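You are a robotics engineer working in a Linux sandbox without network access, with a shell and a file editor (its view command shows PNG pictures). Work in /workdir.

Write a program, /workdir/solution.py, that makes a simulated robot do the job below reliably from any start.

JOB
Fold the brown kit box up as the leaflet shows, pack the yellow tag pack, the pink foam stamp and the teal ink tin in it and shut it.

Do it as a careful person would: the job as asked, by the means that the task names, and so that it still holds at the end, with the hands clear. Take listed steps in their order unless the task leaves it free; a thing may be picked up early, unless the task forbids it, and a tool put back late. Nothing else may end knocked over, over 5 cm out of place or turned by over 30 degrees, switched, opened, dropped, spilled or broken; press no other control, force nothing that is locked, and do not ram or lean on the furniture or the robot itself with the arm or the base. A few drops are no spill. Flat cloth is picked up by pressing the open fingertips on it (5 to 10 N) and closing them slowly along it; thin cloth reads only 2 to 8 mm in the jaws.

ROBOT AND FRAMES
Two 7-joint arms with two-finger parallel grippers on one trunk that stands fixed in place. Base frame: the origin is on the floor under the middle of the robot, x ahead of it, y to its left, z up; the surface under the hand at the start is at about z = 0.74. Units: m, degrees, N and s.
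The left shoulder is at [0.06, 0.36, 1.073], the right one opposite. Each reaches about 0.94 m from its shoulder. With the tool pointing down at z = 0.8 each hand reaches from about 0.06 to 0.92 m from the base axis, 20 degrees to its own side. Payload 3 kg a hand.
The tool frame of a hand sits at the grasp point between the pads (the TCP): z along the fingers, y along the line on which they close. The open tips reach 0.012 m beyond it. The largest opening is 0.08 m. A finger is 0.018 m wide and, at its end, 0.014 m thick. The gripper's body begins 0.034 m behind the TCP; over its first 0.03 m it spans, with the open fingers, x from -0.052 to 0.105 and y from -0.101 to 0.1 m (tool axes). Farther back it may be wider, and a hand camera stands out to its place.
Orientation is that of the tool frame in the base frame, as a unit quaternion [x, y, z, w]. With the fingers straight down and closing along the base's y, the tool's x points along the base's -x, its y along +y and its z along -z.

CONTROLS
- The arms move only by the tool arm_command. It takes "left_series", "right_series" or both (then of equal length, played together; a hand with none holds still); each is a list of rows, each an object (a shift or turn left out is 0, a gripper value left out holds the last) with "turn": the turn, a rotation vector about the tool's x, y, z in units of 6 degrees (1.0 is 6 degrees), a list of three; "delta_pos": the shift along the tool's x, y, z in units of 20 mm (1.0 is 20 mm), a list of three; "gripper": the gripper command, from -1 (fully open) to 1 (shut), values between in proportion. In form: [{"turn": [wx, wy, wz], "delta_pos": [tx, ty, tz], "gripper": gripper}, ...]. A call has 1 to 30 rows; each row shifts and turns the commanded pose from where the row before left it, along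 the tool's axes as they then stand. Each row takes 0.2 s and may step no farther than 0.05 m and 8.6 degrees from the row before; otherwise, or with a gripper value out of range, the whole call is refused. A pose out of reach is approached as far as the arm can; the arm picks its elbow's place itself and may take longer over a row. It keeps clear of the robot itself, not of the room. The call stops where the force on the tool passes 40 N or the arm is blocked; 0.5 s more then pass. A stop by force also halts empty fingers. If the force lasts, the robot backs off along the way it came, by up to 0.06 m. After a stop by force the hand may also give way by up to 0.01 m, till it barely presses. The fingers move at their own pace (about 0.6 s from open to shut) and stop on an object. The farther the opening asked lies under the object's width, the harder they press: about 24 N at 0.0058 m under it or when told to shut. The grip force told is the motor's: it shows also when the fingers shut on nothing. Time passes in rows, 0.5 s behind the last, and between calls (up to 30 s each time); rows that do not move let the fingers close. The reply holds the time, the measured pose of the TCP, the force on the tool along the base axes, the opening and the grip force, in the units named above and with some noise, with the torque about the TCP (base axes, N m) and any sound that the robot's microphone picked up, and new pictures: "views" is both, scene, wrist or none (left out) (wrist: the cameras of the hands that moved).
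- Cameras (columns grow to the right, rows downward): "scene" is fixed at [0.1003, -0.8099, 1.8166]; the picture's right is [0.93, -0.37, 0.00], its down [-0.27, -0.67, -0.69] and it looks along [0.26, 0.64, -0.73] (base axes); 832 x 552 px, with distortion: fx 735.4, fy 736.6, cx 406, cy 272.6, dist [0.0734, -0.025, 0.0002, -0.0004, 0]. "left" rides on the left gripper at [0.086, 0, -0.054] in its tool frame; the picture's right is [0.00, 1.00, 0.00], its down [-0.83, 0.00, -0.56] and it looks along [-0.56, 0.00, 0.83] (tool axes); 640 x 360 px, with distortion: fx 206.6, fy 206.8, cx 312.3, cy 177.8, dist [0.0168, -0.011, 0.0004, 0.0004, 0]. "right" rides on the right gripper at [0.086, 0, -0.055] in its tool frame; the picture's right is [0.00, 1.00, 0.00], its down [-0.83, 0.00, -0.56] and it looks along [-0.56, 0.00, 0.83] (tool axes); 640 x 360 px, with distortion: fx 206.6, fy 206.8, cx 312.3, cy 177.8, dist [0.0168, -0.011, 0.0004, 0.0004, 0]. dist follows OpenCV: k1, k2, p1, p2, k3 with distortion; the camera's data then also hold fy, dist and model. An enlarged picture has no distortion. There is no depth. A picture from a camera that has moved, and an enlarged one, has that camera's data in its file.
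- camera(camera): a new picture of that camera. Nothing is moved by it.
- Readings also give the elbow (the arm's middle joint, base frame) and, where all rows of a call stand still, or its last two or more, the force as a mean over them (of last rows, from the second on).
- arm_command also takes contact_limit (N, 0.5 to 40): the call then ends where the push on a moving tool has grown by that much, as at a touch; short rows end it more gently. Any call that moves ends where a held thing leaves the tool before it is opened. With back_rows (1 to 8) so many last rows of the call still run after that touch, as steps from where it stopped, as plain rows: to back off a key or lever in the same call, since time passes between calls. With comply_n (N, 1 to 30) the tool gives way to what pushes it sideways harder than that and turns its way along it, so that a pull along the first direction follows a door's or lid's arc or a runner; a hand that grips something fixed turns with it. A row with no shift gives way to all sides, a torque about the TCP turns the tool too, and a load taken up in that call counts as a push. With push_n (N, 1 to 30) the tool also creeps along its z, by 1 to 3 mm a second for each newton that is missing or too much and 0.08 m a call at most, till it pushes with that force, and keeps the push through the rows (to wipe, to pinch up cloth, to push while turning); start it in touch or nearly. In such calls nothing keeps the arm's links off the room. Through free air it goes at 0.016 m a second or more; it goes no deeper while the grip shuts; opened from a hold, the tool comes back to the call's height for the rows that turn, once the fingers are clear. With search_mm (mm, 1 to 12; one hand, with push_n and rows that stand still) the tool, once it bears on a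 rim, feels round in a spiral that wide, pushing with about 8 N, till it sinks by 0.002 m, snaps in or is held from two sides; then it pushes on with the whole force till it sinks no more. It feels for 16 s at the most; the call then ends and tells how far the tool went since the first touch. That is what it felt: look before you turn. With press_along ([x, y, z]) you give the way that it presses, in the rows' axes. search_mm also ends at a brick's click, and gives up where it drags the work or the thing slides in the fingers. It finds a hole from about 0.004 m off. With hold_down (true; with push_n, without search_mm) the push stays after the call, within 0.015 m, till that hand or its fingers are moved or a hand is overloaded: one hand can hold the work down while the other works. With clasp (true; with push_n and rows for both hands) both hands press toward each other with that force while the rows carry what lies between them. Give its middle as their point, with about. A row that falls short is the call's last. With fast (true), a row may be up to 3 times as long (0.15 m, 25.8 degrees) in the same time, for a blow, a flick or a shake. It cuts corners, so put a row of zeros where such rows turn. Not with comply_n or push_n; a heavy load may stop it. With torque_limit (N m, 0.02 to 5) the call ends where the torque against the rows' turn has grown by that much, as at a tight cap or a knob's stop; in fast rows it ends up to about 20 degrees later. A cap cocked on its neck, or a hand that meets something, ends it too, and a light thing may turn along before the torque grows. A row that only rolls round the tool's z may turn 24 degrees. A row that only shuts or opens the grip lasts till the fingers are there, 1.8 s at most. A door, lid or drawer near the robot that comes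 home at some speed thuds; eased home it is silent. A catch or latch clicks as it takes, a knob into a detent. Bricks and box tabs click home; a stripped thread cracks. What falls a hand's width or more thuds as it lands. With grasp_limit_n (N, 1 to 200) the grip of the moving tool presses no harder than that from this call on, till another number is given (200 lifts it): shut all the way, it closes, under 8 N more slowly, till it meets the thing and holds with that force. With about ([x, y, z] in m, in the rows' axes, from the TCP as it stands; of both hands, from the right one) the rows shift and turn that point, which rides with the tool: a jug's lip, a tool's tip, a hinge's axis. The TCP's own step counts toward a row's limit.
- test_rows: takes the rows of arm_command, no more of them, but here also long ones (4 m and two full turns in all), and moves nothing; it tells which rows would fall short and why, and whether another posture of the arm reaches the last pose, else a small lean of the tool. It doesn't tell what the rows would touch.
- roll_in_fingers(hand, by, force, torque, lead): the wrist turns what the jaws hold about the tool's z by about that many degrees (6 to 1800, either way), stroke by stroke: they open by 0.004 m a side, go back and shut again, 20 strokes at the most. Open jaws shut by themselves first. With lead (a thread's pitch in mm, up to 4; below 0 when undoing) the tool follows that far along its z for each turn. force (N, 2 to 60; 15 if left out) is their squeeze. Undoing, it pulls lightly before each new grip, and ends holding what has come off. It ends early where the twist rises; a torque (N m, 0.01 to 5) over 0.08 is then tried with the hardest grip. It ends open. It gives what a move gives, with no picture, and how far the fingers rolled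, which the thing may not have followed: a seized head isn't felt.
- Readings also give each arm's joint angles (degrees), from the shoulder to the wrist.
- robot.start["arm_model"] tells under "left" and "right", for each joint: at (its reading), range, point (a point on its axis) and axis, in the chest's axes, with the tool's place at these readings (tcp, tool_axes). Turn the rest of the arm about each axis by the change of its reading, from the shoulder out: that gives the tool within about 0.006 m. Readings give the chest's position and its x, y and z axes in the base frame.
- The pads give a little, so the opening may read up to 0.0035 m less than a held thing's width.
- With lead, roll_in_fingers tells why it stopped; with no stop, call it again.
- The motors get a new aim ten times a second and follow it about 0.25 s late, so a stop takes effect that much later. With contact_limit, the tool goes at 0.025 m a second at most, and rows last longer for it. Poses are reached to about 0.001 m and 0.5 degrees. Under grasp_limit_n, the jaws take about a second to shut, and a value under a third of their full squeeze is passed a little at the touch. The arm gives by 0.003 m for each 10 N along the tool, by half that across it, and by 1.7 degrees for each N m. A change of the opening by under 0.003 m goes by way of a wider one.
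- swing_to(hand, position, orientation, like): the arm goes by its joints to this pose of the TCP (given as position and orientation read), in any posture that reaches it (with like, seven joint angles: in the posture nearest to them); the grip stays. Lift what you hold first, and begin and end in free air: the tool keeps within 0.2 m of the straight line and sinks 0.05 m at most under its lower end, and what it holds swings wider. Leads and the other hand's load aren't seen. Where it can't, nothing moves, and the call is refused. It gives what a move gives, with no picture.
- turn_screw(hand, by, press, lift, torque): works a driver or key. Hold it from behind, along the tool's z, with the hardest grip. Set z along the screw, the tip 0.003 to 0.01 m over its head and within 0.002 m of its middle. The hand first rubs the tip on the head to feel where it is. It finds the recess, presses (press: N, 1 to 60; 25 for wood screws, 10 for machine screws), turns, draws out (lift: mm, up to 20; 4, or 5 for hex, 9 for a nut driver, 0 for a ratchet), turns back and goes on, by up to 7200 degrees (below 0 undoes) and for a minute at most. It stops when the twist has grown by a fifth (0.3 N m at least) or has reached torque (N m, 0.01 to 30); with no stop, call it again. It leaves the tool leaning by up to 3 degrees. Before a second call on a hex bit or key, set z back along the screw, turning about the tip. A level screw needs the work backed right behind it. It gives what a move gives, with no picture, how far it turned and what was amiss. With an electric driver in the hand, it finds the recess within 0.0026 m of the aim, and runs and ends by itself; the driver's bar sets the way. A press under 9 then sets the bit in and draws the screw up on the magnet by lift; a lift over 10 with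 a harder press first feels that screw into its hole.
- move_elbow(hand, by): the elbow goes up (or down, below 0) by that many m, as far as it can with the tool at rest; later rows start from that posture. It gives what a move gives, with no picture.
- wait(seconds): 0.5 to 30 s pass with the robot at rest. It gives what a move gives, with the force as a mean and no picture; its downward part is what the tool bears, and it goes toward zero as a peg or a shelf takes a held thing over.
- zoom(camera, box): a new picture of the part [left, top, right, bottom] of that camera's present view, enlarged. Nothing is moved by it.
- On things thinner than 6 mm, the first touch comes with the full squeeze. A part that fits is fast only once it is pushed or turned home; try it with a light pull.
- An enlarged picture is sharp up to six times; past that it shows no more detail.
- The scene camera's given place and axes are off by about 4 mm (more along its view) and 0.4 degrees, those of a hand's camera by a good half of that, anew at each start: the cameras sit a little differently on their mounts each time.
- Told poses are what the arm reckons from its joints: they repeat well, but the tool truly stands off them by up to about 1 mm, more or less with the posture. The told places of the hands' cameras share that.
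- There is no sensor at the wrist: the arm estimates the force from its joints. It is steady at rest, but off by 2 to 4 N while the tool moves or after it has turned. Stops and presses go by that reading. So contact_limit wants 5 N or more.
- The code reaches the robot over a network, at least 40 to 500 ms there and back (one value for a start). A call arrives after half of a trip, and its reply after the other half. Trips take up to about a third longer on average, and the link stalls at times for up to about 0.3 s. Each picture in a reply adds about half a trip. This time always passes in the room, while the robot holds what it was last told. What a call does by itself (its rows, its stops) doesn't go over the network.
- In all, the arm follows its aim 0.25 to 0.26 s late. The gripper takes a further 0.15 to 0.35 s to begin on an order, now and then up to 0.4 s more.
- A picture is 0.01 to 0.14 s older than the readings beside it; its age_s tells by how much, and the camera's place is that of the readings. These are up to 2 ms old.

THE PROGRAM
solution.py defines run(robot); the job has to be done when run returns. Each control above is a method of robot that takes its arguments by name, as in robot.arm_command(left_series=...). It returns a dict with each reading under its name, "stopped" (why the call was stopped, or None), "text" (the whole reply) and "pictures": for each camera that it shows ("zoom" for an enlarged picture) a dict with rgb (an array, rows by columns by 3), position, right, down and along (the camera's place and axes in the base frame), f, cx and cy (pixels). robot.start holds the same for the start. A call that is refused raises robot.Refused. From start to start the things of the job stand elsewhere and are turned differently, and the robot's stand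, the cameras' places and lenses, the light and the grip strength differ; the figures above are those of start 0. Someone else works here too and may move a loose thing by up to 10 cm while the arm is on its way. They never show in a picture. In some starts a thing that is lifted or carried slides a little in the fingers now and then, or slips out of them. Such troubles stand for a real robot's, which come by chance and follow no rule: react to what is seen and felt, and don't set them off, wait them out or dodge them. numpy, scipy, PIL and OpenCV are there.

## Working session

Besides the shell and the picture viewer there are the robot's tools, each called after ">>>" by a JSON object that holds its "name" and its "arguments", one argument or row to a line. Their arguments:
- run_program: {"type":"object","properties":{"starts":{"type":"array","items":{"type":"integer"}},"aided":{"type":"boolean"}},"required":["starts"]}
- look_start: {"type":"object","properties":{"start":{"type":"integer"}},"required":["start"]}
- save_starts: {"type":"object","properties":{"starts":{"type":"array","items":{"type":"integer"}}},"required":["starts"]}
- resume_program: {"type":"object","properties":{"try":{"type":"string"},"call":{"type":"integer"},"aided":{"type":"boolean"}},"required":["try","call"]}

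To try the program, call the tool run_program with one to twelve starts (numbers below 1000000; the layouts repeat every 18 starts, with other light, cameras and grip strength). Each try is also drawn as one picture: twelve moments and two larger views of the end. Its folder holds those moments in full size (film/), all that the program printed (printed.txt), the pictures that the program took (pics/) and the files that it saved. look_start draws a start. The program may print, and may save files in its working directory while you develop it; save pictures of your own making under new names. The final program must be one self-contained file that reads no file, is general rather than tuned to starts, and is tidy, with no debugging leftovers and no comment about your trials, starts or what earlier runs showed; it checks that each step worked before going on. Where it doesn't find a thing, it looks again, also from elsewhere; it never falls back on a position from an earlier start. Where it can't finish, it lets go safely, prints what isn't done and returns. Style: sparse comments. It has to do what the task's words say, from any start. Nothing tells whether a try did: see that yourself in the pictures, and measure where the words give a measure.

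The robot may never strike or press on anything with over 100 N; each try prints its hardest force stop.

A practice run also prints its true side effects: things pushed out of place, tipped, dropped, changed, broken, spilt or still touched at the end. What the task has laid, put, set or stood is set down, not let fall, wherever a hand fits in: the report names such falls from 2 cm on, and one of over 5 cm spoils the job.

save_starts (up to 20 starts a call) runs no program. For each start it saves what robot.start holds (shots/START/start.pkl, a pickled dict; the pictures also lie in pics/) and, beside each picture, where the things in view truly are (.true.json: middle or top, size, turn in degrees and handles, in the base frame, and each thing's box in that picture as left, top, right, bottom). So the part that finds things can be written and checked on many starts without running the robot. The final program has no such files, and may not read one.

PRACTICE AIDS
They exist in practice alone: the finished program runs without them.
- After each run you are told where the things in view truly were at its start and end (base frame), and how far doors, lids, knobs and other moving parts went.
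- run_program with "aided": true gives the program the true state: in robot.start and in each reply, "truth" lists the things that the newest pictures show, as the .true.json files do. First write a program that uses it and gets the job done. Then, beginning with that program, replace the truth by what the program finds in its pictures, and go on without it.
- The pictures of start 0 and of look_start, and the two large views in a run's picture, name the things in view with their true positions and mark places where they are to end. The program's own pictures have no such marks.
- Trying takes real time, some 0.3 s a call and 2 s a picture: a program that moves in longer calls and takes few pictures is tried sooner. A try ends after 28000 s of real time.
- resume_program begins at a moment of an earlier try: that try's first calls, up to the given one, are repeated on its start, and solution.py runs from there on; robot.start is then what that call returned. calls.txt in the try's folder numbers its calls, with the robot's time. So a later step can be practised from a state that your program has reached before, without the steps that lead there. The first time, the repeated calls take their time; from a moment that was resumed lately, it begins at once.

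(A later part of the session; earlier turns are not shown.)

```bash
cd /workdir/dev; cat lib0.py
```

```text
import numpy as np, cv2, time
from scipy.spatial.transform import Rotation as Rot
np.set_printoptions(precision=4, suppress=True, linewidth=200)
def unit(v):
    v = np.asarray(v, float); return v / np.linalg.norm(v)
def rot(axis, deg):
    return Rot.from_rotvec(unit(axis) * np.radians(deg)).as_matrix()
EX, EY, EZ = np.eye(3)
DOWN = np.diag([-1.0, 1.0, -1.0])
def frame(z, x):
    z = unit(z); x = unit(np.asarray(x, float) - z * np.dot(x, z))
    return np.column_stack([x, np.cross(z, x), z])
class Rig:
    def __init__(s, robot):
        s.robot = robot; s.r = robot.start; s.cmd = {}; s.T = {}
        s.note(robot.start)
        for h in ("left", "right"): s.sync(h)
    def note(s, r):
        if "left_position" in r: s.r = r
        for t in (r.get("truth") or []):
            if isinstance(t, dict): s.T[t["name"]] = t
        return r
    def pose(s, h):
        return np.array(s.r[h + "_position"], float), Rot.from_quat(s.r[h + "_orientation"]).as_matrix()
    def sync(s, h): s.cmd[h] = s.pose(h)
    def force(s, h): return np.array(s.r[h + "_force"])
    def go(s, left=None, right=None, step=0.04, turn=8.0, hold=0, **kw):
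        """each hand: list of (p, R, width or None); same count for both"""
        ways = {h: (w if isinstance(w, list) else [w]) for h, w in (("left", left), ("right", right)) if w is not None}
        n = max(len(w) for w in ways.values())
        rows = {h: [] for h in ways}; cur = {h: s.cmd[h] for h in ways}
        for i in range(n):
            tg = {}; k = 1
            for h, w in ways.items():
                e = w[min(i, len(w) - 1)]
                p = cur[h][0] if e[0] is None else np.array(e[0], float)
                R = cur[h][1] if e[1] is None else e[1]
                g = e[2] if len(e) > 2 else None
                rv = Rot.from_matrix(cur[h][1].T @ R).as_rotvec()
                tg[h] = (p, R, g, rv)
                k = max(k, int(np.ceil(np.linalg.norm(p - cur[h][0]) / step - 1e-6)), int(np.ceil(np.degrees(np.linalg.norm(rv)) / turn - 1e-6)))
            for h, (p, R, g, rv) in tg.items():
                p0, R0 = cur[h]
                for j in range(k):
                    Rj = R0 @ Rot.from_rotvec(rv * j / k).as_matrix()
                    row = {"delta_pos": (Rj.T @ (p - p0) / k / 0.02).tolist(), "turn": (np.degrees(rv) / k / 6).tolist()}
                    if g is not None: row["gripper"] = float(np.clip(1 - g / 0.04, -1, 1))
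                    rows[h].append(row)
                cur[h] = (p, R)
        for h in rows: rows[h] += [{"delta_pos": [0, 0, 0]} for _ in range(hold)]
        m = len(next(iter(rows.values())))
        for a in range(0, m, 30):
            k2 = dict(kw)
            if a + 30 < m: k2.pop("views", None)
            r = s.note(s.robot.arm_command(**{h + "_series": rows[h][a:a + 30] for h in rows}, **k2))
            extra = [l for l in r["text"].split("\n") if not l.startswith(("time", "left_", "right_", "chest", "left joints", "right joints", "stops so far"))]
            if extra and not r["stopped"]: print("TEXT", str(extra)[-70:])
            if "short" in r["text"] and not r["stopped"]: raise RuntimeError("short")
            if r["stopped"]:
                print("STOPPED", r["stopped"][:90])
                if "blocked" in r["stopped"]: raise RuntimeError("blocked")
                for h in rows: s.sync(h)
                return r
        for h in rows: s.cmd[h] = cur[h]
        for h in rows:
            e = np.linalg.norm(s.pose(h)[0] - cur[h][0]); f = np.linalg.norm(s.force(h))
            if e > 0.004 + f * 0.0007:
                print("SHORT", h, round(e * 1000), round(f)); s.sync(h)
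        return r
    def goo(s, left=None, right=None, **kw):
        """as go, but after a stop both hands return to their aims"""
        old = dict(s.cmd)
        r = s.go(left=left, right=right, **kw)
        for _ in range(2):
            if not r["stopped"]: break
            s.sync("left"); s.sync("right")
            last = lambda w, h: old[h] if w is None else (w[-1] if isinstance(w, list) else w)
            r = s.go(left=last(left, "left"), right=last(right, "right"), **{**kw, "step": min(kw.get("step", 0.04), 0.002)})
        return r
    def swivel(s, h):
        k = 1 if h == "left" else -1
        sh = np.array([0.06, 0.36 * k, 1.073]); p, R = s.pose(h); q = np.radians(s.r[h + "_joint angles"][6])
        w = unit(p - 0.207 * R[:, 2] + 0.088 * (R[:, 0] * np.cos(q) + k * R[:, 1] * np.sin(q)) - sh)
        n = unit(np.cross(EZ, w)); e = np.array(s.r[h + "_elbow"]) - sh
        return np.degrees(np.arctan2(k * e @ n, e @ np.cross(w, n)))
    def elbow(s, h, deg):
        k = 1 if h == "left" else -1; a = s.swivel(h)
        if abs(a - deg) < 5: return
        if (getattr(s.robot, "fake", False) is True): return s.note(s.robot.move_elbow(hand=h, by=0, deg=deg))
        t = s.r["time"]; r = s.note(s.robot.move_elbow(hand=h, by=float(0.27 * (np.cos(np.radians(deg)) - np.cos(np.radians(a))))))
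        print("elbow", h, round(a), round(s.swivel(h)), round(r["time"] - t, 1), r["stopped"], ((s.pose(h)[0] - s.cmd[h][0]) * 1000).round(1))
    def level(s, limit=10):
        for h in ("left", "right"):
            a = s.swivel(h)
            if abs(a) > limit:
                t = s.r["time"]; r = s.note(s.robot.move_elbow(hand=h, by=0.2))
                print("level", h, round(a), round(s.swivel(h)), round(r["time"] - t, 1), r["stopped"], ((s.pose(h)[0] - s.cmd[h][0]) * 1000).round(1))
    def show(s, tag, hands=("left", "right")):
        o = tag
        for h in hands:
            p, R = s.pose(h)
            o += f" | {h[0]} p={p} e={(p - s.cmd[h][0]) * 1000} a={np.degrees(Rot.from_matrix(s.cmd[h][1].T @ R).magnitude()):.1f} F={s.force(h)} w={s.r[h + '_width']}"
        print(o)
SHORT = {"left side": "Ls", "right side": "Rs", "left front ear": "Lfe", "right front ear": "Rfe", "front wall": "Fw", "wall top": "Wt", "inner wall": "Iw",
         "left back ear": "Lbe", "right back ear": "Rbe", "back wall": "Bw", "lid": "Lid", "left lid wing": "Lw", "right lid wing": "Rw", "lid flap": "Fl"}
DEC = 0
def angles(r):
    T = {t["name"]: t for t in (r.get("truth") or [])}
    o = " ".join(f"{v}={T['brown kit box ' + k]['now']:.{DEC}f}" for k, v in SHORT.items() if "brown kit box " + k in T)
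    b = T.get("brown kit box")
    if b: o += f" box={b['centre']} yaw={b['yaw']} tilt={b['tilt']}"
    return o
class Box:
    def __init__(s, g): s.g = g; s.update()
    def stage(s, name, **ang):
        if (getattr(s.g.robot, "fake", False) is True):
            s.g.robot.tag = name; s.g.robot.box = s; s.g.robot.ang = {**getattr(s.g.robot, "ang", {}), **ang}
    def update(s):
        if (getattr(s.g.robot, "fake", False) is True) and hasattr(s, "c"): return
        b = s.g.T["brown kit box"]; s.c = np.array([b["centre"][0], b["centre"][1], 0.746]); s.B = rot(EZ, b["yaw"] - 180)
    def W(s, x, y, z): return s.c + s.B @ np.array([x, y, z])
    def tip(s, x, y, z, R, w=None, off=(0, 0, 0)):
        return (s.W(x, y, z) - (s.B @ R) @ (np.array(off) + [0, 0, 0.0123]), s.B @ R, w)
    def where(s, h):
        p, R = s.g.pose(h); return (s.B.T @ (p + 0.0123 * R[:, 2] - s.c) * 1000).round(1)
    def log(s, tag, r, names=None, hands=("left", "right")):
        a = angles(r)
        if names: a = " ".join(t for t in a.split(" box=")[0].split() if t.split("=")[0] in names)
        b = s.g.T["brown kit box"]
        print(tag, *[f"{h[0]}{s.where(h)} F{(s.B.T @ s.g.force(h)).round(0)}" for h in hands], a, (s.B.T @ (np.array(b["centre"]) - s.c) * 1000).round(0), b["yaw"], b["tilt"], "sw", round(s.g.swivel("left")), round(s.g.swivel("right")))
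def one_row(cur, tg):
    return {"delta_pos": (cur[1].T @ (tg[0] - cur[0]) / 0.02).tolist(), "turn": (np.degrees(Rot.from_matrix(cur[1].T @ tg[1]).as_rotvec()) / 6).tolist()}
def probe(g, left, right):
    out = {}
    for h, w in (("left", left), ("right", right)):
        if w is None: continue
        cur = g.cmd[h]; rows = []
        for e in w: rows.append(one_row(cur, e)); cur = e[:2]
        out[h + "_series"] = rows
    return g.robot.test_rows(**out)
def pose(az, lean=0, laz=None):
    laz = az if laz is None else laz
    R = frame(-EZ, [np.cos(np.radians(az)), np.sin(np.radians(az)), 0])
    return rot([-np.sin(np.radians(laz)), np.cos(np.radians(laz)), 0], lean) @ R
def low(R, w=0.0): return abs(R[2, 0]) * .0085 + abs(R[2, 1]) * (w / 2 + .0137)
def shove(g, b, S):
    tip = b.tip; D = rot(EY, -8) @ DOWN; o = (0.0085, 0, 0)
    g.go(left=tip(0.095, 0.156, 0.1, D, 0.0, o), right=tip(0.139, -0.245, 0.1, D, 0.0, o))
    g.go(left=tip(0.095, 0.156, 0.008, D, None, o), right=tip(0.139, -0.245, 0.008, D, None, o))
    r = g.goo(left=tip(0.095, 0.156, 0.0005, D, None, o), right=tip(0.139, -0.245, 0.0005, D, None, o), step=0.002, hold=1); b.log("down", r, ["Rs"])
    r = g.goo(left=tip(0.089 - S, 0.156, 0.0005, D, None, o), right=tip(0.1327 - S, -0.245, 0.0005, D, None, o), step=0.008); b.log("pushed", r, ["Rs"])
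    r = g.go(left=tip(0.1 - S, 0.156, 0.1, D, None, o), right=tip(0.14 - S, -0.245, 0.1, D, None, o), views="both")
    b.c = b.W(-S, 0, 0); b.update()
```

```bash
cd /workdir/dev; cat st.py; cat m.py
```

```text
SIDE = {"left": 1, "right": -1}
FT, FW = 0.0137, 0.0085
def nat(h, lean, roll=0, twist=0): return rot(EZ, twist) @ rot(EY, roll) @ pose(90 * SIDE[h], lean)
def finger(b, h, side, x, y, z, lean, roll, w=0.08, outer=False, back=0.0, twist=0):
    """low corner of the finger on the +X (side=1) or -X side"""
    return b.tip(x, y, z, nat(h, lean, roll, twist), w, off=(FW, SIDE[h] * side * (w / 2 + FT * outer), -back))
def up(P, dz): return (P[0] + [0, 0, dz],) + tuple(P[1:])
def pad(b, h, sg, XH, L, Y, th, roll, lean, d=0.002, below=0.008):
    t = np.radians(th)
    rr, bl = (L - d, below) if th + roll <= 90 else (L - 0.011, 0)
    x = XH + rr * np.cos(t) + 0.0015 * np.sin(t); z = 0.0015 + rr * np.sin(t) - 0.0015 * np.cos(t)
    return finger(b, h, sg, sg * x, Y, z, lean, sg * roll, back=bl)
def arc(a, c, n=7): return np.linspace(a, c, int(abs(c - a) / n) + 2)[1:]
TOP = 156
def sides(g, b):
    XH, L = 0.0914, 0.0535; N = ["Ls", "Rs", "Lfe", "Rfe"]
    far = np.clip((b.c[0] - 0.46) / 0.18, 0, 1)
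    YA, YB, LL, LR, RO = -0.04, 0.04, 15 + 10 * far, 8 + 8 * far, 20 - 6 * far
    b.stage("far")
    see = finger(b, "right", -1, -0.138, YA, -0.007, LR, -6.2, outer=True)
    pre = pad(b, "left", 1, XH, L, YB, 14, RO - 5, LL, d=-0.010, below=0.009)
    g.go(left=up(pre, 0.06), right=up(see, 0.06))
    g.go(left=up(pre, 0.008), right=up(see, 0.016))
    r = g.goo(left=pre, right=see, step=0.002, hold=1); b.log("seesaw", r, N)
    r = g.goo(left=pad(b, "left", 1, XH, L, YB, 14, RO - 5, LL, d=0.003, below=0.009), step=0.003)
    r = g.goo(right=finger(b, "right", 1, -0.044, YA, -0.007, LR, 2), step=0.002, turn=1.5, hold=1); b.log("hold", r, N)
    r = g.goo(left=[pad(b, "left", 1, XH, L, YB, t, RO, LL, d=0.003) for t in arc(14, 45)], step=0.004, turn=3)
    r = g.goo(left=[pad(b, "left", 1, XH, L, YB, t, 20 if t > 100 else RO + (20 - RO) * (t - 45) / 55, LL) for t in arc(45, TOP)], step=0.01); b.log("top", r, N)
    r = g.note(g.robot.wait(seconds=5))
    r = g.goo(left=[pad(b, "left", 1, XH, L, YB, t, 20, LL) for t in arc(TOP, 80, 12)], step=0.02, views="both"); b.log("back", r, N)
    b.update(); b.stage("near")
    pin = finger(b, "left", -1, 0.022, YB, -0.009, 15, -14, outer=True)
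    r = g.go(left=[up(pin, 0.03), up(pin, 0.015)])
    r = g.goo(left=pin, step=0.002, hold=1); b.log("pin", r, N)
    pre = pad(b, "right", -1, XH, L, YA, 0, 8, LR, d=-0.008, below=0.003)
    g.go(right=[up(g.cmd["right"], 0.025), up(pre, 0.025), up(pre, 0.008)])
    r = g.goo(right=[pre, pad(b, "right", -1, XH, L, YA, 0, 8, LR, d=0.003, below=0.003)], step=0.002)
    r = g.goo(right=[pad(b, "right", -1, XH, L, YA, t, k, LR, d=d, below=bl) for t, k, bl, d in ((5, 15, .004, .003), (10, 20, .005, .0025), (20, 20, .007, .0015), (30, 20, .008, .001), (45, 20, .008, .001))], step=0.004, turn=3); b.log("45", r, N)
    r = g.goo(right=[pad(b, "right", -1, XH, L, YA, t, 20, LR) for t in arc(45, TOP)], step=0.01); b.log("top", r, N)
    r = g.note(g.robot.wait(seconds=5))
    r = g.goo(right=[pad(b, "right", -1, XH, L, YA, t, 20, LR) for t in arc(TOP, 80, 12)], step=0.02)
    r = g.go(left=up(g.cmd["left"], 0.1), right=up(g.cmd["right"], 0.05), views="both"); b.log("end", r, N)
XS = 0.0914
def pinch(b, h, sg, Y, z=0.03, w=None, lean=12, out=0.0): return b.tip(sg * (XS + out), Y, z, nat(h, lean), w)
def grab(g, b, h, sg, Y, lean=12, **other):
    P = lambda z, w, out=0.0: pinch(b, h, sg, Y, z, w, lean, out)
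    g.go(**{h: P(0.09, 0.05, 0.006)}, **other); g.level()
    r = g.go(**{h: [P(0.03, 0.05, 0.006), P(0.03, 0.0, 0.003), P(0.03, 0.0)]}, hold=3)
    r = g.goo(**{h: P(0.026, None)}, step=0.004); b.log("grab %s" % r[h + "_width"], r, ["Ls", "Rs"])
def ear_pose(b, h, sg, th, z=0.028, rc=0.045, gap=0.0, out=0.0):
    e = SIDE[h]; t = np.radians(th)
    u, n = np.array([-sg * np.sin(t), e * np.cos(t)]), np.array([sg * np.cos(t), e * np.sin(t)])
    p = np.array([sg * (XS + out), e * 0.078]) + rc * u + (FT * abs(n[0]) + FW * abs(n[1]) + 0.0015 + gap) * n
    return b.tip(p[0], p[1], z, nat(h, 15 if h == 'left' else 20), 0.0)
def ear(g, b, h, sg, top=145, out=0.0, N=None):
    pre = ear_pose(b, h, sg, -35, gap=0.005)
    g.go(**{h: [up(pre, 0.055), pre]})
    r = g.goo(**{h: [ear_pose(b, h, sg, t, out=out * max(0, t - 90) / (top - 90)) for t in arc(-35, top, 10)]}, step=0.012); b.log("top", r, N)
    r = g.note(g.robot.wait(seconds=4))
    r = g.goo(**{h: [ear_pose(b, h, sg, t) for t in arc(top, 70, 15)] + [up(ear_pose(b, h, sg, 70), 0.055)]}, step=0.02, views="both"); b.log("back", r, N)
YF, LC = 0.0818, 0.1147
def chain_pose(b, X, th, lean=25, gap=0.0, deep=0.013):
    t = np.radians(th); rr, bl = (LC + gap, deep) if th + lean <= 90 else (LC - deep, 0)
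    return b.tip(X, YF + rr * np.cos(t) + 0.0015 * np.sin(t), 0.0015 + rr * np.sin(t) - 0.0015 * np.cos(t), nat("left", lean), 0.0, off=(-FW, 0, -bl))
def over_pose(b, X, ph, r=0.044):
    t = np.radians(ph)
    return b.tip(X, YF - r * np.sin(t) + 0.0015 * np.cos(t), 0.0545 + r * np.cos(t) + 0.0015 * np.sin(t), nat("left", 25 - ph / 10), 0.0, off=(-FW, 0, 0))
def front(g, b):
    N = ["Ls", "Rs", "Lfe", "Rfe", "Fw", "Wt", "Iw", "Bw"]; X = 0.06; Y = -0.04
    lifted = pinch(b, "right", 1, Y, 0.03 + 0.032, lean=12 + 4.5)
    pre = chain_pose(b, X, 22, gap=0.018)
    g.go(left=up(pre, 0.04))
    r = g.goo(left=pre, right=lifted, step=0.008); b.log("lifted", r, N)
    print([t["centre"] for k, t in g.T.items() if k.endswith("inner wall")])
    r = g.goo(left=chain_pose(b, X, 22, gap=0.002), step=0.004, views="both"); b.log("under", r, N)
    r = g.goo(left=chain_pose(b, X, 23, gap=-0.001), right=pinch(b, "right", 1, Y, 0.026), step=0.003, hold=1); b.log("lowered", r, N)
    r = g.goo(left=[chain_pose(b, X, t) for t in arc(23, 50, 5)], step=0.01); b.log("50", r, N)
    r = g.goo(left=[chain_pose(b, X, t) for t in arc(50, 90, 5)], step=0.01, views="both"); b.log("90", r, N)
    for a, c in ((0, 20), (20, 45), (45, 75), (75, 100)):
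        r = g.goo(left=[over_pose(b, X, t) for t in arc(a, c, 6)], step=0.01, views="both" if c == 100 else "none"); b.log("over%d" % c, r, N)
def fork(b, X, Y, z, roll, w, outer=False, back=0.0):
    """left hand closing along Y; a tip corner of its -Y finger"""
    return b.tip(X, Y, z, rot(EX, -roll) @ DOWN, w, off=(0, -(w / 2 + FT * outer), -back))
def chain2(b, X, th, roll=22, gap=0.0, deep=0.013):
    t = np.radians(th); rr, bl = (LC + gap, deep) if th + roll <= 90 else (LC - deep, 0)
    return fork(b, X, YF + rr * np.cos(t) + 0.0015 * np.sin(t), 0.0015 + rr * np.sin(t) - 0.0015 * np.cos(t), roll, 0.0, True, bl)
def over2(b, X, ph, w, r=0.046, roll=20):
    t = np.radians(ph)
    return fork(b, X, YF - r * np.sin(t) + 0.0015 * np.cos(t), 0.0545 + r * np.cos(t) + 0.0015 * np.sin(t), roll, w, True)
def fork2(b, X, Y, z, roll, w):
    """left hand closing along Y; the pad corner of its +Y finger"""
    return b.tip(X, Y, z, rot(EX, -roll) @ DOWN, w, off=(0, w / 2, 0))

def front2(g, b):
    N = ["Rs", "Lfe", "Rfe", "Fw", "Wt", "Iw"]; X = 0.06; Y = -0.04; L = ("left",)
    lifted = pinch(b, "right", 1, Y, 0.03 + 0.032, lean=12 + 4.5)
    under = lambda gap: fork(b, X, 0.199 + gap, 0.046, 22, 0.0, True, 0.013)
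    g.go(left=up(under(0.014), 0.04))
    r = g.goo(left=under(0.014), right=lifted, step=0.008); b.log("lifted", r, N)
    r = g.goo(left=under(0.001), step=0.004); b.log("under", r, N)
    r = g.goo(left=chain2(b, X, 23, gap=-0.001), right=pinch(b, "right", 1, Y, 0.026), step=0.003, hold=1); b.log("lowered", r, N)
    r = g.goo(left=[chain2(b, X, t) for t in arc(23, 70, 5)], step=0.01); b.log("70", r, N, L)
    X = -0.05
    r = g.goo(left=[chain2(b, X, 70)] + [chain2(b, X, t) for t in arc(70, 90, 5)], step=0.02); b.log("90", r, N, L)
def roll(g, b):
    N = ["Rs", "Lfe", "Rfe", "Fw", "Wt", "Iw"]; X = -0.05; W = 0.044; L = ("left",)
    r = g.go(left=[over2(b, X, 0, W, r=0.05)], hold=3)
    for a, c in ((0, 30), (30, 50), (50, 62)):
        r = g.go(left=[over2(b, X, t, W, r=0.05 - t / 62 * 0.006) for t in arc(a, c, 6)], step=0.01); b.log("over%d" % c, r, N, L)
    way = [fork2(b, X, Y, z, ro, W) for Y, z, ro in ((.0875, .054, 20), (.0865, .046, 18), (.0855, .040, 15), (.085, .034, 12), (.085, .028, 8), (.085, .022, 4), (.085, .016, 0), (.092, .015, 0), (.1, .015, 0), (.1, .008, 0))]
    r = g.go(left=way, step=0.003, turn=3); b.log("down", r, N, L)
    p, R = g.cmd["left"]
    r = g.go(left=(p, R, 0.0), hold=6)
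    for i in range(5):
        r = g.note(g.robot.wait(seconds=2)); b.log("squeeze %s" % r["left_width"], r, N, L)
        if r["left_width"] < 0.0105: break
    g.go(left=(p, R, 0.024), hold=2)
    r = g.go(left=(p - [0, 0, .012], R), step=0.002, hold=4); b.log("palm", r, N, L)
    r = g.go(left=[b.tip(X, 0.078, 0.066, DOWN), b.tip(-0.04, 0.14, 0.085, DOWN)])
def back_ears(g, b):
    N = ["Ls", "Rs", "Lbe", "Rbe"]
    g.go(left=b.tip(0.03, 0.15, 0.11, nat("left", 12), 0.05))
    b.stage("bears1")
    g.go(right=[pinch(b, "right", 1, -0.04, 0.03, 0.03)], hold=1)
    g.go(right=[pinch(b, "right", 1, -0.04, 0.09, 0.03), up(ear_pose(b, "right", -1, -35, gap=0.005), 0.07)])
    b.update()
    grab(g, b, "left", 1, 0.05, lean=15); b.stage("bears2")
    ear(g, b, "right", -1, top=158, N=N); b.stage("bears3")
    ear(g, b, "right", 1, top=160, N=N)
def carry(g, b, h, dx, dy):
    p, R = g.cmd[h]; d = b.B @ [dx, dy, 0]
    r = g.go(**{h: [(p + [0, 0, 0.004], R), (p + d + [0, 0, 0.004], R)]}, step=0.015); b.c = b.c + d
    return r
def let_go(g, h, w=0.03, dz=0.065):
    p, R = g.cmd[h]
    g.go(**{h: (p, R, w)}, hold=1); g.go(**{h: (p + [0, 0, dz], R)})
XW, LW, WTOP = 0.0874, 0.0453, 168
def wings(g, b):
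    N = ["Bw", "Lid", "Lw", "Rw"]
    far = np.clip((b.c[0] - 0.46) / 0.18, 0, 1)
    YP, LP, LL, RO, TW = -0.26, 18, 6, 20 - 4 * far, 30
    b.stage("farw")
    see = finger(b, "left", -1, -0.130, -0.198, -0.008, LL, -6.2, outer=True, twist=TW)
    pre = pad(b, "right", 1, XW, LW, YP, 16, RO - 5, LP, d=-0.010, below=0.009)
    g.go(left=up(see, 0.08), right=up(pre, 0.08)); g.level()
    g.go(left=up(see, 0.016), right=up(pre, 0.008))
    r = g.goo(left=see, right=pre, step=0.002, hold=1); b.log("seesaw", r, N)
    r = g.goo(right=pad(b, "right", 1, XW, LW, YP, 16, RO - 5, LP, d=0.003, below=0.009), step=0.003)
    pin = finger(b, "left", -1, -0.130, -0.198, -0.004, LL, 2, outer=True, twist=TW)
    r = g.goo(left=pin, step=0.002, turn=1.5, hold=1); b.log("hold", r, N)
    r = g.goo(right=[pad(b, "right", 1, XW, LW, YP, t, RO, LP, d=0.003) for t in arc(16, 45)], step=0.004, turn=3); b.log("45", r, N)
    r = g.goo(right=[pad(b, "right", 1, XW, LW, YP, t, RO, LP) for t in arc(45, WTOP)], step=0.01); b.log("top", r, N)
    r = g.note(g.robot.wait(seconds=5))
    r = g.goo(right=[pad(b, "right", 1, XW, LW, YP, t, RO, LP) for t in arc(WTOP, 84, 12)], step=0.02); b.log("back", r, N)
def nearw(g, b):
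    N = ["Bw", "Lid", "Lw", "Rw"]; LP = 22
    b.update(); b.stage("nearw", Lw=92)
    pin = finger(b, "right", -1, 0.0, -0.283, -0.010, LP, -8, outer=True)
    r = g.go(right=[up(pin, 0.03)]); g.elbow("right", 30); g.go(right=up(pin, 0.015))
    r = g.goo(right=pin, step=0.002, hold=1); b.log("pin", r, N)
    YP = -0.192; LP = 10
    pre = pad(b, "left", -1, XW, LW, YP, 0, 8, 2, d=-0.008, below=0.003)
    r = g.go(left=[up(g.cmd["left"], 0.025), up(pre, 0.025), up(pre, 0.008)])
    r = g.goo(left=[pre, pad(b, "left", -1, XW, LW, YP, 0, 8, 2, d=0.003, below=0.003)], step=0.002)
    r = g.goo(left=[pad(b, "left", -1, XW, LW, YP, t, k, 2, d=d, below=bl) for t, k, bl, d in ((5, 15, .004, .003), (10, 20, .005, .0025), (20, 20, .007, .0015), (30, 20, .008, .001), (45, 20, .008, .001))], step=0.004, turn=3); b.log("45", r, N)
    r = g.goo(left=[pad(b, "left", -1, XW, LW, YP, t, 20, LP if t < 135 else 4) for t in arc(45, WTOP)], step=0.01); b.log("top", r, N)
    r = g.note(g.robot.wait(seconds=5))
    r = g.goo(left=[pad(b, "left", -1, XW, LW, YP, t, 20, 4) for t in arc(WTOP, 84, 12)], step=0.02)
    r = g.go(left=up(g.cmd["left"], 0.04), right=up(g.cmd["right"], 0.08), views="both"); b.log("end", r, N)

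YL, LF = -0.2875, 0.0475
def push_pose(b, X, YH, zh, L, th, lean=25, gap=0.0, deep=0.009, inset=0.011):
    """right hand, shut, behind a panel hinged at (YH, zh) that points to -Y at th = 0"""
    t = np.radians(th); rr, bl = (L + gap, deep) if th + lean <= 90 else (L - inset, 0)
    return b.tip(X, YH - rr * np.cos(t) - 0.0015 * np.sin(t), zh + rr * np.sin(t) - 0.0015 * np.cos(t), nat("right", lean), 0.0, off=(-FW, 0, -bl))
def flap(g, b):
    N = ["Bw", "Lid", "Lw", "Rw", "Fl"]; X = -0.052; Y = -0.215
    b.update(); b.stage("flap1", Rw=92)
    P = lambda z, w, inn=0.0, roll=0: b.tip(-XW + inn, Y, z, nat("left", 7, roll), w)
    F = lambda th, lean=25, **k: push_pose(b, X, YL, 0.0015, LF, th, lean, **k)
    g.go(left=P(0.075, 0.05), right=up(F(20, gap=0.02), 0.05))
    r = g.go(left=[P(0.007, 0.05), P(0.007, 0.0)], right=[up(F(20, gap=0.02), 0.01)], hold=3); b.log("grab %s" % r["left_width"], r, N)
    r = g.goo(left=P(0.03, None), right=F(20, gap=0.02), step=0.006); b.log("lift", r, N); print(g.T.get("brown kit box lid flap", {}).get("centre"))
    r = g.goo(right=F(20, gap=0.002), step=0.004); b.log("under", r, N)
    r = g.goo(left=P(-0.005, None, roll=3), right=F(20, gap=-0.002), step=0.003, hold=1); b.log("lowered", r, N)
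    r = g.goo(right=[F(t, gap=-0.002) for t in arc(20, 60, 5)], step=0.005); b.log("60", r, N)
    r = g.goo(right=[F(t) for t in arc(60, 88, 5)], step=0.005); b.log("90", r, N)
    r = g.goo(right=[F(t) for t in arc(88, 66, 10)] + [F(40, gap=0.012)], step=0.01); b.log("back", r, N)
    let_go(g, "left", 0.04, 0.085)
    b.update(); b.stage("flap2", Fl=55)
    grab(g, b, "left", -1, 0.04, lean=15)
    r = g.goo(right=[F(t) for t in arc(40, 150, 7)] + [b.tip(X, -0.261, 0.002, nat('right', 25), 0.0, off=(FW, 0, 0))], step=0.008); b.log("top", r, N)
    r = g.note(g.robot.wait(seconds=5)); b.log("top", r, N)
    r = g.goo(right=[F(t) for t in arc(160, 85, 12)] + [up(F(80, inset=0), 0.02)], step=0.02, views="both"); b.log("back", r, N)
YB, ZB, LB, LD = -0.0815, 0.0546, 0.2075, 0.153
def back_wall(g, b):
    N = ["Lbe", "Rbe", "Bw", "Lid", "Lw", "Rw", "Fl"]; X = -0.05
    b.stage("backwall", Fl=100)
    F = lambda th, lean=25, **k: push_pose(b, X, YB, 0.0015, LB, th, lean, **{"deep": 0.013, "inset": 0.013, **k})
    g.go(right=[up(F(6.5, gap=0.018), 0.06), F(6.5, gap=0.018)])
    r = g.goo(left=pinch(b, "left", -1, 0.04, 0.03 + 0.02, lean=15 + 6), step=0.006, turn=2); b.log("lift", r, N); print(g.T.get("brown kit box lid flap", {}).get("centre"))
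    r = g.goo(right=F(6.5, gap=0.002), step=0.004); b.log("under", r, N)
    r = g.goo(left=pinch(b, "left", -1, 0.04, 0.024, lean=15), right=F(7, gap=-0.001), step=0.003, turn=1.5, hold=1); b.log("lowered", r, N)
    for a, c in ((7, 30), (30, 60), (60, 90), (90, 98)):
        b.stage("bw%d" % c, Bw=min(c, 90))
        r = g.goo(right=[F(t, gap=-0.001) for t in arc(a, c, 4)], step=0.015); b.log("bw%d" % c, r, N)
    r = g.note(g.robot.wait(seconds=5)); b.log("top", r, N)
    r = g.goo(right=[F(t, gap=0.003) for t in arc(98, 30, 8)], step=0.03, views="both"); b.log("back", r, N)

def lid_pose(b, X, ph, r=0.138, press=0.0):
    t = np.radians(ph); lean = 25 - 15 * np.clip(ph / 70, 0, 1); k = np.clip((ph - 70) / 15, 0, 1)
    return b.tip(X, YB + r * np.sin(t) - 0.0015 * np.cos(t) - 0.017 * k, ZB + r * np.cos(t) + 0.0015 * np.sin(t) - press - 0.003 * k * 0, nat("right", lean), 0.0, off=(-FW + 2 * FW * k, 0, 0))
def shut(g, b):
    N = ["Lbe", "Rbe", "Bw", "Lid", "Lw", "Rw", "Fl"]; X = -0.02
    b.stage("shut", Bw=45)
    let_go(g, "left", 0.03, 0.045); b.update()
    top = lambda z, y=0.0: b.tip(0.0, 0.078 + y, z, nat("left", 22), 0.0, off=(FW, 0, 0))
    g.go(left=[up(top(0.064), 0.015), top(0.064)], hold=1)
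    r = g.goo(left=top(0.046), step=0.002); b.log("held", r, N)
    F = lambda th, **k: push_pose(b, X, YB, 0.0015, LB, th, 25, **{"deep": 0.016, "inset": 0.016, **k})
    r = g.goo(right=[F(t) for t in arc(30, 90, 6)], step=0.02); b.log("up", r, N)
    b.stage("shut2", Bw=90)
    r = g.goo(right=[lid_pose(b, X, t) for t in arc(0, 40, 5)], step=0.012, views="both"); b.log("40", r, N)
    b.stage("shut3", Lid=40)
    r = g.go(left=[top(0.06), top(0.065, 0.04), top(0.1, 0.12)]); b.log("free", r, N)
    for a, c in ((40, 55), (55, 65), (65, 75), (75, 85), (85, 90), (90, 93)):
        b.stage("shut%d" % c, Lid=min(c, 90))
        r = g.goo(right=[lid_pose(b, X, t) for t in arc(a, c, 3)], step=0.006); b.log(str(c), r, N)
    r = g.note(g.robot.wait(seconds=5)); b.log("top", r, N); print(r["text"][-60:])
    r = g.go(right=up(g.cmd["right"], 0.02), step=0.004); b.log("up", r, N)
    r = g.go(right=up(g.cmd["right"], 0.12), views="both"); b.log("up", r, N)
    r = g.note(g.robot.wait(seconds=5)); b.log("top", r, N)
def run(robot):
    global DEC
    DEC = 1
    g = Rig(robot); b = Box(g); N = ["Bw", "Lid", "Lw", "Rw", "Fl"]
    p, R = g.cmd["right"]
    r = g.go(right=(p - [0, 0, .008], R), step=0.002, hold=3); b.log("press", r, N, ("right",))
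    for i in range(3): r = g.note(robot.wait(seconds=30)); b.log("hold", r, N, ("right",))
    r = g.go(right=(p + [0, 0, .14], R), step=0.02, views="scene"); b.log("up", r, N, ("right",))
    r = g.note(robot.wait(seconds=10)); b.log("rest", r, N, ("right",))
```

>>> {"name": "resume_program", "arguments": {
  "try": "040_start3",
  "call": 157,
  "aided": true
}}

```text
start 3: the program ran to its end; ended at 470 s after 6 calls; force stops 0; side effects: none; picture: runs/041_start3/film.png
truly, at the start (base frame, m): brown kit box middle [0.609, -0.034, 0.747], turned -177.0 degrees; yellow tag pack middle [0.66, 0.283, 0.755], turned 99.0 degrees; brown kit box inside top [0.609, -0.035, 0.749], turned -177.0 degrees; pink foam stamp middle [0.553, 0.217, 0.756], turned -99.0 degrees; teal ink tin middle [0.542, 0.294, 0.756], turned -83.0 degrees; brown kit box right side middle [0.491, -0.039, 0.747], turned to 0.0 degrees (shut 90.0, open 0.0); brown kit box right front ear middle [0.486, 0.068, 0.747], turned to -0.0 degrees (shut 90.0, open 0.0); brown kit box right back ear middle [0.496, -0.147, 0.747], turned to 0.0 degrees (shut 90.0, open 0.0); brown kit box inner wall middle [0.601, 0.134, 0.747], turned to -0.0 degrees (shut 90.0, open 0.0); brown kit box wall top middle [0.602, 0.104, 0.747], turned to -0.0 degrees (shut 90.0, open 0.0); brown kit box front wall middle [0.604, 0.074, 0.747], turned to -0.0 degrees (shut 90.0, open 0.0); brown kit box back wall middle [0.614, -0.142, 0.747], turned to -0.0 degrees (shut 90.0, open 0.0); brown kit box right lid wing middle [0.512, -0.253, 0.747], turned to 0.0 degrees (shut 90.0, open 0.0); brown kit box left front ear middle [0.722, 0.079, 0.747], turned to -0.0 degrees (shut 90.0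, open 0.0); brown kit box lid middle [0.619, -0.245, 0.747], turned to 0.0 degrees (shut 90.0, open 0.0); black work board middle [0.7, -0.051, 0.743], turned -87.0 degrees
truly, at the end (base frame, m): brown kit box middle [0.538, 0.061, 0.747], turned -178.0 degrees; yellow tag pack middle [0.661, 0.284, 0.755], turned 99.0 degrees; pink foam stamp middle [0.554, 0.218, 0.756], turned -99.0 degrees; teal ink tin middle [0.543, 0.294, 0.756], turned -83.0 degrees; brown kit box lid flap middle [0.54, 0.007, 0.925], turned to 101.0 degrees (shut 90.0, open 0.0); brown kit box wall top middle [0.535, 0.139, 0.801], turned to 90.3 degrees (shut 90.0, open 0.0); brown kit box front wall middle [0.535, 0.142, 0.774], turned to 89.5 degrees (shut 90.0, open 0.0); brown kit box inner wall middle [0.535, 0.135, 0.774], turned to 89.0 degrees (shut 90.0, open 0.0); brown kit box lid middle [0.541, -0.034, 0.862], turned to 55.6 degrees (shut 90.0, open 0.0); brown kit box right lid wing middle [0.454, -0.016, 0.86], turned to 91.6 degrees (shut 90.0, open 0.0); brown kit box left lid wing middle [0.625, -0.01, 0.86], turned to 94.9 degrees (shut 90.0, open 0.0); brown kit box right side middle [0.446, 0.057, 0.774], turned to 90.1 degrees (shut 90.0, open 0.0); brown kit box right back ear middle [0.478, -0.02, 0.774], turned to 89.4 degrees (shut 90.0, open 0.0); brown kit box left side middle [0.629, 0.064, 0.774], turned to 89.8 degrees (shut 90.0, open 0.0); brown kit box back wall middle [0.541, -0.038, 0.768], turned to 50.4 degrees (shut 90.0, open 0.0); black work board middle [0.701, -0.051, 0.743], turned -87.0 degrees
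truly, parts that move: brown kit box right side turns from 90 (shut) to 0 (open) degrees: 0 at the start, 0 to 90.4 on the way, 90.1 at the end; brown kit box right front ear turns from 90 (shut) to 0 (open) degrees: -0 at the start, -0 to -0 on the way, -0 at the end; brown kit box right back ear turns from 90 (shut) to 0 (open) degrees: 0 at the start, 0 to 93.1 on the way, 89.4 at the end; brown kit box inner wall turns from 90 (shut) to 0 (open) degrees: -0 at the start, -0 to 89.3 on the way, 89 at the end; brown kit box wall top turns from 90 (shut) to 0 (open) degrees: -0 at the start, -0 to 90.4 on the way, 90.3 at the end; brown kit box front wall turns from 90 (shut) to 0 (open) degrees: -0 at the start, -0 to 89.5 on the way, 89.5 at the end; brown kit box back wall turns from 90 (shut) to 0 (open) degrees: -0 at the start, -1.8 to 90.6 on the way, 50.4 at the end; brown kit box right lid wing turns from 90 (shut) to 0 (open) degrees: 0 at the start, 0 to 165.5 on the way, 91.6 at the end
press r[-18.2  28.6  52. ] F[-7. -2. 19.] Bw=90.6 Lid=92.3 Lw=95.0 Rw=93.2 Fl=101.4 [0. 0. 1.] -178.0 0 sw 12 11
hold r[-16.8  29.3  51.9] F[-4. -0. 18.] Bw=90.6 Lid=92.5 Lw=95.0 Rw=92.6 Fl=103.4 [2. 1. 1.] -178.0 0 sw 12 11
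hold r[-16.3  29.8  51.9] F[-3.  1. 17.] Bw=90.5 Lid=92.5 Lw=95.0 Rw=91.9 Fl=103.4 [2. 2. 1.] -178.0 0 sw 12 12
hold r[-16.   29.8  51.9] F[-2.  1. 17.] Bw=90.5 Lid=92.5 Lw=95.0 Rw=91.6 Fl=103.4 [3. 2. 1.] -178.0 0 sw 12 12
up r[-18.4  28.3 190.9] F[-1.  2.  0.] Lid=55.6 Lw=94.9 Rw=91.6 Fl=101.0 [1. 4. 1.] -178.0 0 sw 12 9
rest r[-18.4  28.6 190.8] F[-1.  2.  1.] Lid=55.6 Lw=94.9 Rw=91.6 Fl=101.0 [1. 4. 1.] -178.0 0 sw 12 9
```

```bash
cd /workdir; tail -25 runs/040_start3/calls.txt | cut -c1-150; cat dev/fake.py; cat dev/plan.py; ls runs/040_start3 runs/040_start3/pics | head -60
```

```text
136 315.1 s arm_command
137 317.7 s arm_command
138 319.4 s arm_command
139 321.6 s arm_command
140 323.8 s arm_command
141 324.9 s arm_command
142 330.5 s wait
143 332.8 s arm_command
144 334.9 s arm_command
145 335.9 s arm_command
146 337.5 s arm_command
147 339.8 s arm_command
148 343.6 s arm_command
149 345.9 s arm_command
150 347.7 s arm_command
151 351.2 s arm_command
152 352.6 s arm_command
153 354.0 s arm_command
154 355.3 s arm_command
155 356.7 s arm_command
156 357.7 s arm_command
157 363.2 s wait
158 364.8 s arm_command
159 365.9 s arm_command
160 371.5 s wait
"""kinematic stand-in for the robot: python3 fake.py [layouts]"""
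import sys, pickle, json, glob, io, contextlib, importlib.util
from arm import *
from lib0 import rot, EZ
import plan
def truth(n):
    T = {}
    for f in glob.glob(f'/workdir/shots/{n}/pics/*.true.json'):
        d = json.load(open(f))
        for t in (d if isinstance(d, list) else d.get('things', d.get('truth'))): T[t['name']] = t
    return T
def swivel(q):
    F = fk(q); w = F[4][0] - SH; w /= np.linalg.norm(w); n = np.cross([0, 0, 1], w); n /= np.linalg.norm(n); e = F[3][0] - SH
    return np.degrees(np.arctan2(-(e @ n), e @ np.cross(w, n)))
def set_swivel(q, a):
    p, R = fk(q)[7]; q = np.array(q, float)
    for _ in range(200):
        d = a - swivel(q)
        if abs(d) < 0.5: break
        nv = np.linalg.svd(jac(fk(q)))[2][-1]; nv = nv / np.abs(nv).max()
        s = (swivel(q + 0.1 * nv) - swivel(q)) / 0.1
        q2 = q + nv * np.clip(d / s, -2, 2)
        if (q2 > HI).any() or (q2 < LO).any(): break
        q, _ = follow("right", q2, p, R)
    return q
class Fake:
    fake = True
    class Refused(Exception): pass
    def __init__(s, n, gaps=True):
        s.start = pickle.load(open(f'/workdir/shots/{n}/start.pkl', 'rb')); T = truth(n); s.start['truth'] = list(T.values()); s.T = T
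        b = T['brown kit box']; s.B = rot(EZ, b['yaw'] - 180); s.c = np.array([*b['centre'][:2], .746])
        s.q = {h: np.array(s.start[h + '_joint angles'], float) for h in ('left', 'right')}
        s.P = {h: (np.array(s.start[h + '_position']), Rot.from_quat(s.start[h + '_orientation']).as_matrix()) for h in s.q}
        s.w = {h: .08 for h in s.q}; s.t = 0; s.tag = 'start'; s.stats = {}; s.gaps = gaps
        s.leaf = {"leaf": np.array([[.165 + d + .51 * z, y, z] for z in (0, .265) for y in (-.23, .19) for d in (0, .004)])}
    def reply(s):
        r = {'stopped': None, 'text': '', 'time': s.t, 'pictures': {}, 'truth': []}
        for h in s.q:
            e = fk(s.q[h])[3][0]
            r.update({h + '_position': s.P[h][0].tolist(), h + '_orientation': Rot.from_matrix(s.P[h][1]).as_quat().tolist(), h + '_force': [0, 0, 0], h + '_wrist_torque': [0, 0, 0],
                      h + '_width': s.w[h], h + '_finger_force': 0, h + '_joint angles': s.q[h].tolist(), h + '_elbow': (M @ e if h == 'left' else e).tolist()})
        return r
    def low(s, k, v, extra=''):
        d = s.stats.setdefault(s.tag, {})
        if k not in d or v < d[k][0]: d[k] = (v, extra)
    def check(s, full):
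        for h, q in s.q.items():
            m = np.minimum(q - LO, HI - q); s.low('J' + h[0], m.min(), f'q{m.argmin() + 1}'); s.low('sw' + h[0], -swivel(q)); s.low('si' + h[0], swivel(q)); s.low('q4' + h[0], q[3])
        if not (full and s.gaps): return
        A = {h: {k: (V - s.c) @ s.B for k, V in parts(h, s.q[h], s.w[h]).items()} for h in s.q}
        s.low('wall', 600 - max(V[:, 1].max() for V in A['left'].values()) * 1000)
        arms = lambda d: {k: v for k, v in d.items() if k[0] == 'l'}; hand = lambda d: {k: v for k, v in d.items() if k[0] != 'l'}
        g = min(nearest(arms(A['left']), A['right'])[0], nearest(hand(A['left']), arms(A['right']))[0]); s.low('arm', g[0], g[1] + '-' + g[2])
        g = nearest(hand(A['left']), hand(A['right']), .04)[0]; s.low('hand', g[0], g[1] + '-' + g[2])
        if getattr(s, 'ang', None):
            off = s.B.T @ (s.box.c - s.c); P = {k: v + off for k, v in plan.blank(s.ang).items() if v[:, 2].max() > .004}
            for h in A:
                g = nearest({k: v for k, v in A[h].items() if k[0] not in 'fg'}, P, .03)[0]; s.low('box' + h[0], g[0], g[1] + '-' + g[2])
        for h in A:
            g = nearest(A[h], s.leaf, .04)[0]; s.low('leaf', g[0], h[0] + g[1])
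            k, v = min(((k, V[:, 2].min()) for k, V in A[h].items() if k[0] not in 'fg'), key=lambda e: e[1]); s.low('z' + h[0], v * 1000, k)
    def arm_command(s, left_series=None, right_series=None, **kw):
        S = {h: v for h, v in (('left', left_series), ('right', right_series)) if v}
        n = len(next(iter(S.values()))); assert n <= 30
        for i in range(n):
            for h, rows in S.items():
                row = rows[i]; p, R = s.P[h]; d = np.array(row.get('delta_pos', [0, 0, 0])) * .02; t = np.array(row.get('turn', [0, 0, 0])) * 6
                k = 3 if kw.get('fast') else 1
                assert np.linalg.norm(d) <= .05 * k and (np.linalg.norm(t) <= 8.6 * k or (np.abs(t[:2]).max() < 1e-9 and abs(t[2]) <= 24))
                s.P[h] = (p + R @ d, R @ Rot.from_rotvec(np.radians(t)).as_matrix())
                if 'gripper' in row: s.w[h] = (1 - row['gripper']) * .04
                s.q[h], e = follow(h, s.q[h], *s.P[h]); s.low('err' + h[0], -e * 1000)
            s.t += .2; s.check(i % 4 == 1 or i == n - 1)
        s.t += .75
        return s.reply()
    def wait(s, seconds): s.t += seconds + .3; return s.reply()
    def move_elbow(s, hand, by, deg=0):
        s.q[hand] = set_swivel(s.q[hand], deg); s.t += 2; s.check(True); return s.reply()
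    def swing_to(s, hand, position, orientation, like=None):
        s.P[hand] = (np.array(position), Rot.from_quat(orientation).as_matrix())
        s.q[hand], e = ik(hand, *s.P[hand], q0=np.array(like, float) if like is not None else None, swivel=0); s.low('err' + hand[0], -e * 1000); s.t += 3; s.check(True); return s.reply()
    def camera(s, camera): return s.reply()
def one(n):
    spec = importlib.util.spec_from_file_location('sol', '/workdir/solution.py'); m = importlib.util.module_from_spec(spec); spec.loader.exec_module(m)
    f = Fake(n)
    with contextlib.redirect_stdout(io.StringIO()): getattr(m, 'dry', m.run)(f)
    return f.stats, f.t, f.q
if __name__ == '__main__':
    from multiprocessing import Pool
    L = [int(a) for a in sys.argv[1:]] or [2, 4, 7, 8, 11, 14, 16]
    with Pool(2) as p: res = p.map(one, L)
    for tag in res[0][0]:
        o = f'{tag:8s}'
        for k in ('errl', 'errr', 'Jl', 'Jr', 'q4l', 'q4r', 'swl', 'sil', 'swr', 'sir', 'wall', 'arm', 'hand', 'leaf', 'boxl', 'boxr', 'zl', 'zr'):
            c = [(r[0][tag][k][0], n, r[0][tag][k][1]) for r, n in zip(res, L) if k in r[0].get(tag, {})]
            if not c: continue
            v, n, e = min(c)
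            if k[:3] == 'err' and v > -1 or k[0] == 'J' and v > 12 or k[:2] == 'q4' and v > 45 or k in ('hand', 'leaf') and v >= 30 or k[:3] == 'box' and v >= 15 or k == 'arm' and v >= 50 or k[0] == 'z' and v > 30 or k[:2] == 'si' and v > -10 or k == 'wall' and v > 90: continue
            o += f' {k}={-v if k[:2] in ("sw", "er") else v:.0f}{e and ":" + e}@{n}'
        print(o)
    print('time', round(res[0][1]), *([r[2] for r in res] if len(L) == 1 else []))
"""offline checks in the box frame (z=0 board top)"""
import sys; sys.path.insert(0, '/workdir/dev')
from arm import *
from lib0 import rot, frame, unit, EX, EY, EZ, DOWN
def pose(az, lean=0, laz=None):
    laz = az if laz is None else laz
    R = frame(-EZ, [np.cos(np.radians(az)), np.sin(np.radians(az)), 0])
    return rot([-np.sin(np.radians(laz)), np.cos(np.radians(laz)), 0], lean) @ R
def tipp(p, R, w=0.0, off=(0, 0, 0)): return (np.array(p, float) - R @ (np.array(off) + [0, 0, T0]), R, w)
def onfloor(p, R, w=0.0):
    """middle of the tips over p, lowest corner at p[2]"""
    low = abs(R[2, 0]) * .0087 + abs(R[2, 1]) * (w / 2 + .0137)
    return tipp([p[0], p[1], p[2] + low], R, w)
ZM = 0.0015
def mirx(P): return [(-x, y) for x, y in P]
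def rect(x0, x1, y0, y1): return [(x0, y0), (x1, y0), (x1, y1), (x0, y1)]
EAR = [(.095, .079), (.143, .079), (.143, .119), (.133, .139), (.095, .139)]
WING = [(.088, -.142), (.108, -.152), (.124, -.17), (.1327, -.192), (.1327, -.266), (.088, -.283)]
PANELS = {  # parent, point on hinge, axis, outline
    "base": (None, None, None, rect(-.0914, .0914, -.0815, .0818)),
    "Ls": ("base", (.0914, 0), -EY, rect(.0914, .145, -.079, .079)), "Rs": ("base", (-.0914, 0), EY, rect(-.145, -.0914, -.079, .079)),
    "Lfe": ("Ls", (0, .078), EX, EAR), "Rfe": ("Rs", (0, .078), EX, mirx(EAR)),
    "Lbe": ("Ls", (0, -.078), -EX, [(x, -y) for x, y in EAR]), "Rbe": ("Rs", (0, -.078), -EX, [(-x, -y) for x, y in EAR]),
    "Fw": ("base", (0, .0818), EX, rect(-.0935, .0935, .0818, .1348)), "Wt": ("Fw", (0, .1348), EX, rect(-.089, .089, .1348, .1414)),
    "Iw": ("Wt", (0, .1414), EX, rect(-.089, .089, .1414, .1935)),
    "Bw": ("base", (0, -.0815), -EX, rect(-.0917, .0917, -.1346, -.0815)), "Lid": ("Bw", (0, -.1346), -EX, rect(-.088, .088, -.2875, -.1346)),
    "Lw": ("Lid", (.0874, 0), -EY, WING), "Rw": ("Lid", (-.0874, 0), EY, mirx(WING)),
    "Fl": ("Lid", (0, -.2875), -EX, [(-.088, -.2875), (.088, -.2875), (.07, -.335), (-.07, -.335)])}
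def place(name, ang):
    par, h, ax, _ = PANELS[name]
    if par is None: return np.eye(3), np.zeros(3)
    R0, t0 = place(par, ang); R = rot(ax, ang.get(name, 0)); h = np.array([h[0], h[1], ZM])
    return R0 @ R, R0 @ (h - R @ h) + t0
def blank(ang):
    out = {}
    for k, (_, _, _, P) in PANELS.items():
        R, t = place(k, ang); out[k] = np.array([[x, y, z] for x, y in P for z in (0, .003)]) @ R.T + t
    return out
LAY = [(0.525, -.04, -3), (.665, .022, -3), (.574, .065, 2), (.598, -.098, 5), (.654, -.009, 10), (.548, .038, -6), (.727, 0, -5), (.689, .049, 3), (.581, -.086, 6)]
def check(L, R, ang={}, shift=(0, 0), lays=LAY, skip=(), verbose=True, tag=""):
    """L, R: (tcp, R, w) in the box frame"""
    H = {h: {k: V @ P[1].T + P[0] for k, V in hand_parts(P[2]).items()} for h, P in (("left", L), ("right", R)) if P is not None}
    o = tag
    if len(H) == 2: o += f" hh{nearest(H['left'], H['right'])[0]}"
    B = {k: v for k, v in blank(ang).items() if k not in skip and v[:, 2].max() > .004}
    leaf = {"leaf": np.array([[.165 - shift[0] + d + .51 * z, y - shift[1], z] for z in (0, .265) for y in (-.23, .19) for d in (0, .004)])}
    worst = (99, "", ""); wl = {h: (99,) for h in H}; qs = {h: [] for h in H}; err = 0
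    for x, y, yaw in lays:
        Bm = rot(EZ, yaw); c = np.array([x, y, .746]) + Bm @ [shift[0], shift[1], 0]; A = {}
        for h, P in (("left", L), ("right", R)):
            if P is None: continue
            q, e = ik(h, c + Bm @ P[0], Bm @ P[1]); err = max(err, e); qs[h].append(q)
            A[h] = {k: (V - c) @ Bm for k, V in parts(h, q, P[2]).items()}
            wl[h] = min(wl[h], nearest(A[h], leaf)[0])
        if len(A) == 2:
            arms = lambda d: {k: v for k, v in d.items() if k[0] == "l"}
            worst = min(worst, nearest(arms(A["left"]), A["right"])[0], nearest(A["left"], arms(A["right"]))[0])
    if len(H) == 2: o += f" arm{worst}"
    for h in H:
        big = {k: v for k, v in H[h].items() if k[0] != "f"}
        Q = np.array(qs[h]); m = np.minimum(Q - LO, HI - Q).min(0)
        o += f" | {h[0]} floor {min(v[:, 2].min() for v in big.values()) * 1000:.0f} box{nearest(big, B, .03)[0]} leaf{wl[h][:2]} J{m.argmin() + 1}:{m.min():.0f}"
    if err > 1e-3: o += f" IK {err:.3f}"
    if verbose: print(o.replace("'", "").replace(", , ", ""))
    return o
runs/040_start3:
calls.txt
film
film.png
pics
printed.txt
solution.py

runs/040_start3/pics:
153_left.json
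153_left.png
153_right.json
153_right.png
153_scene.json
153_scene.png
172_right.json
172_right.png
172_scene.json
172_scene.png
183_right.json
183_right.png
183_scene.json
183_scene.png
189_right.json
189_right.png
189_scene.json
189_scene.png
200_right.json
200_right.png
200_scene.json
200_scene.png
```

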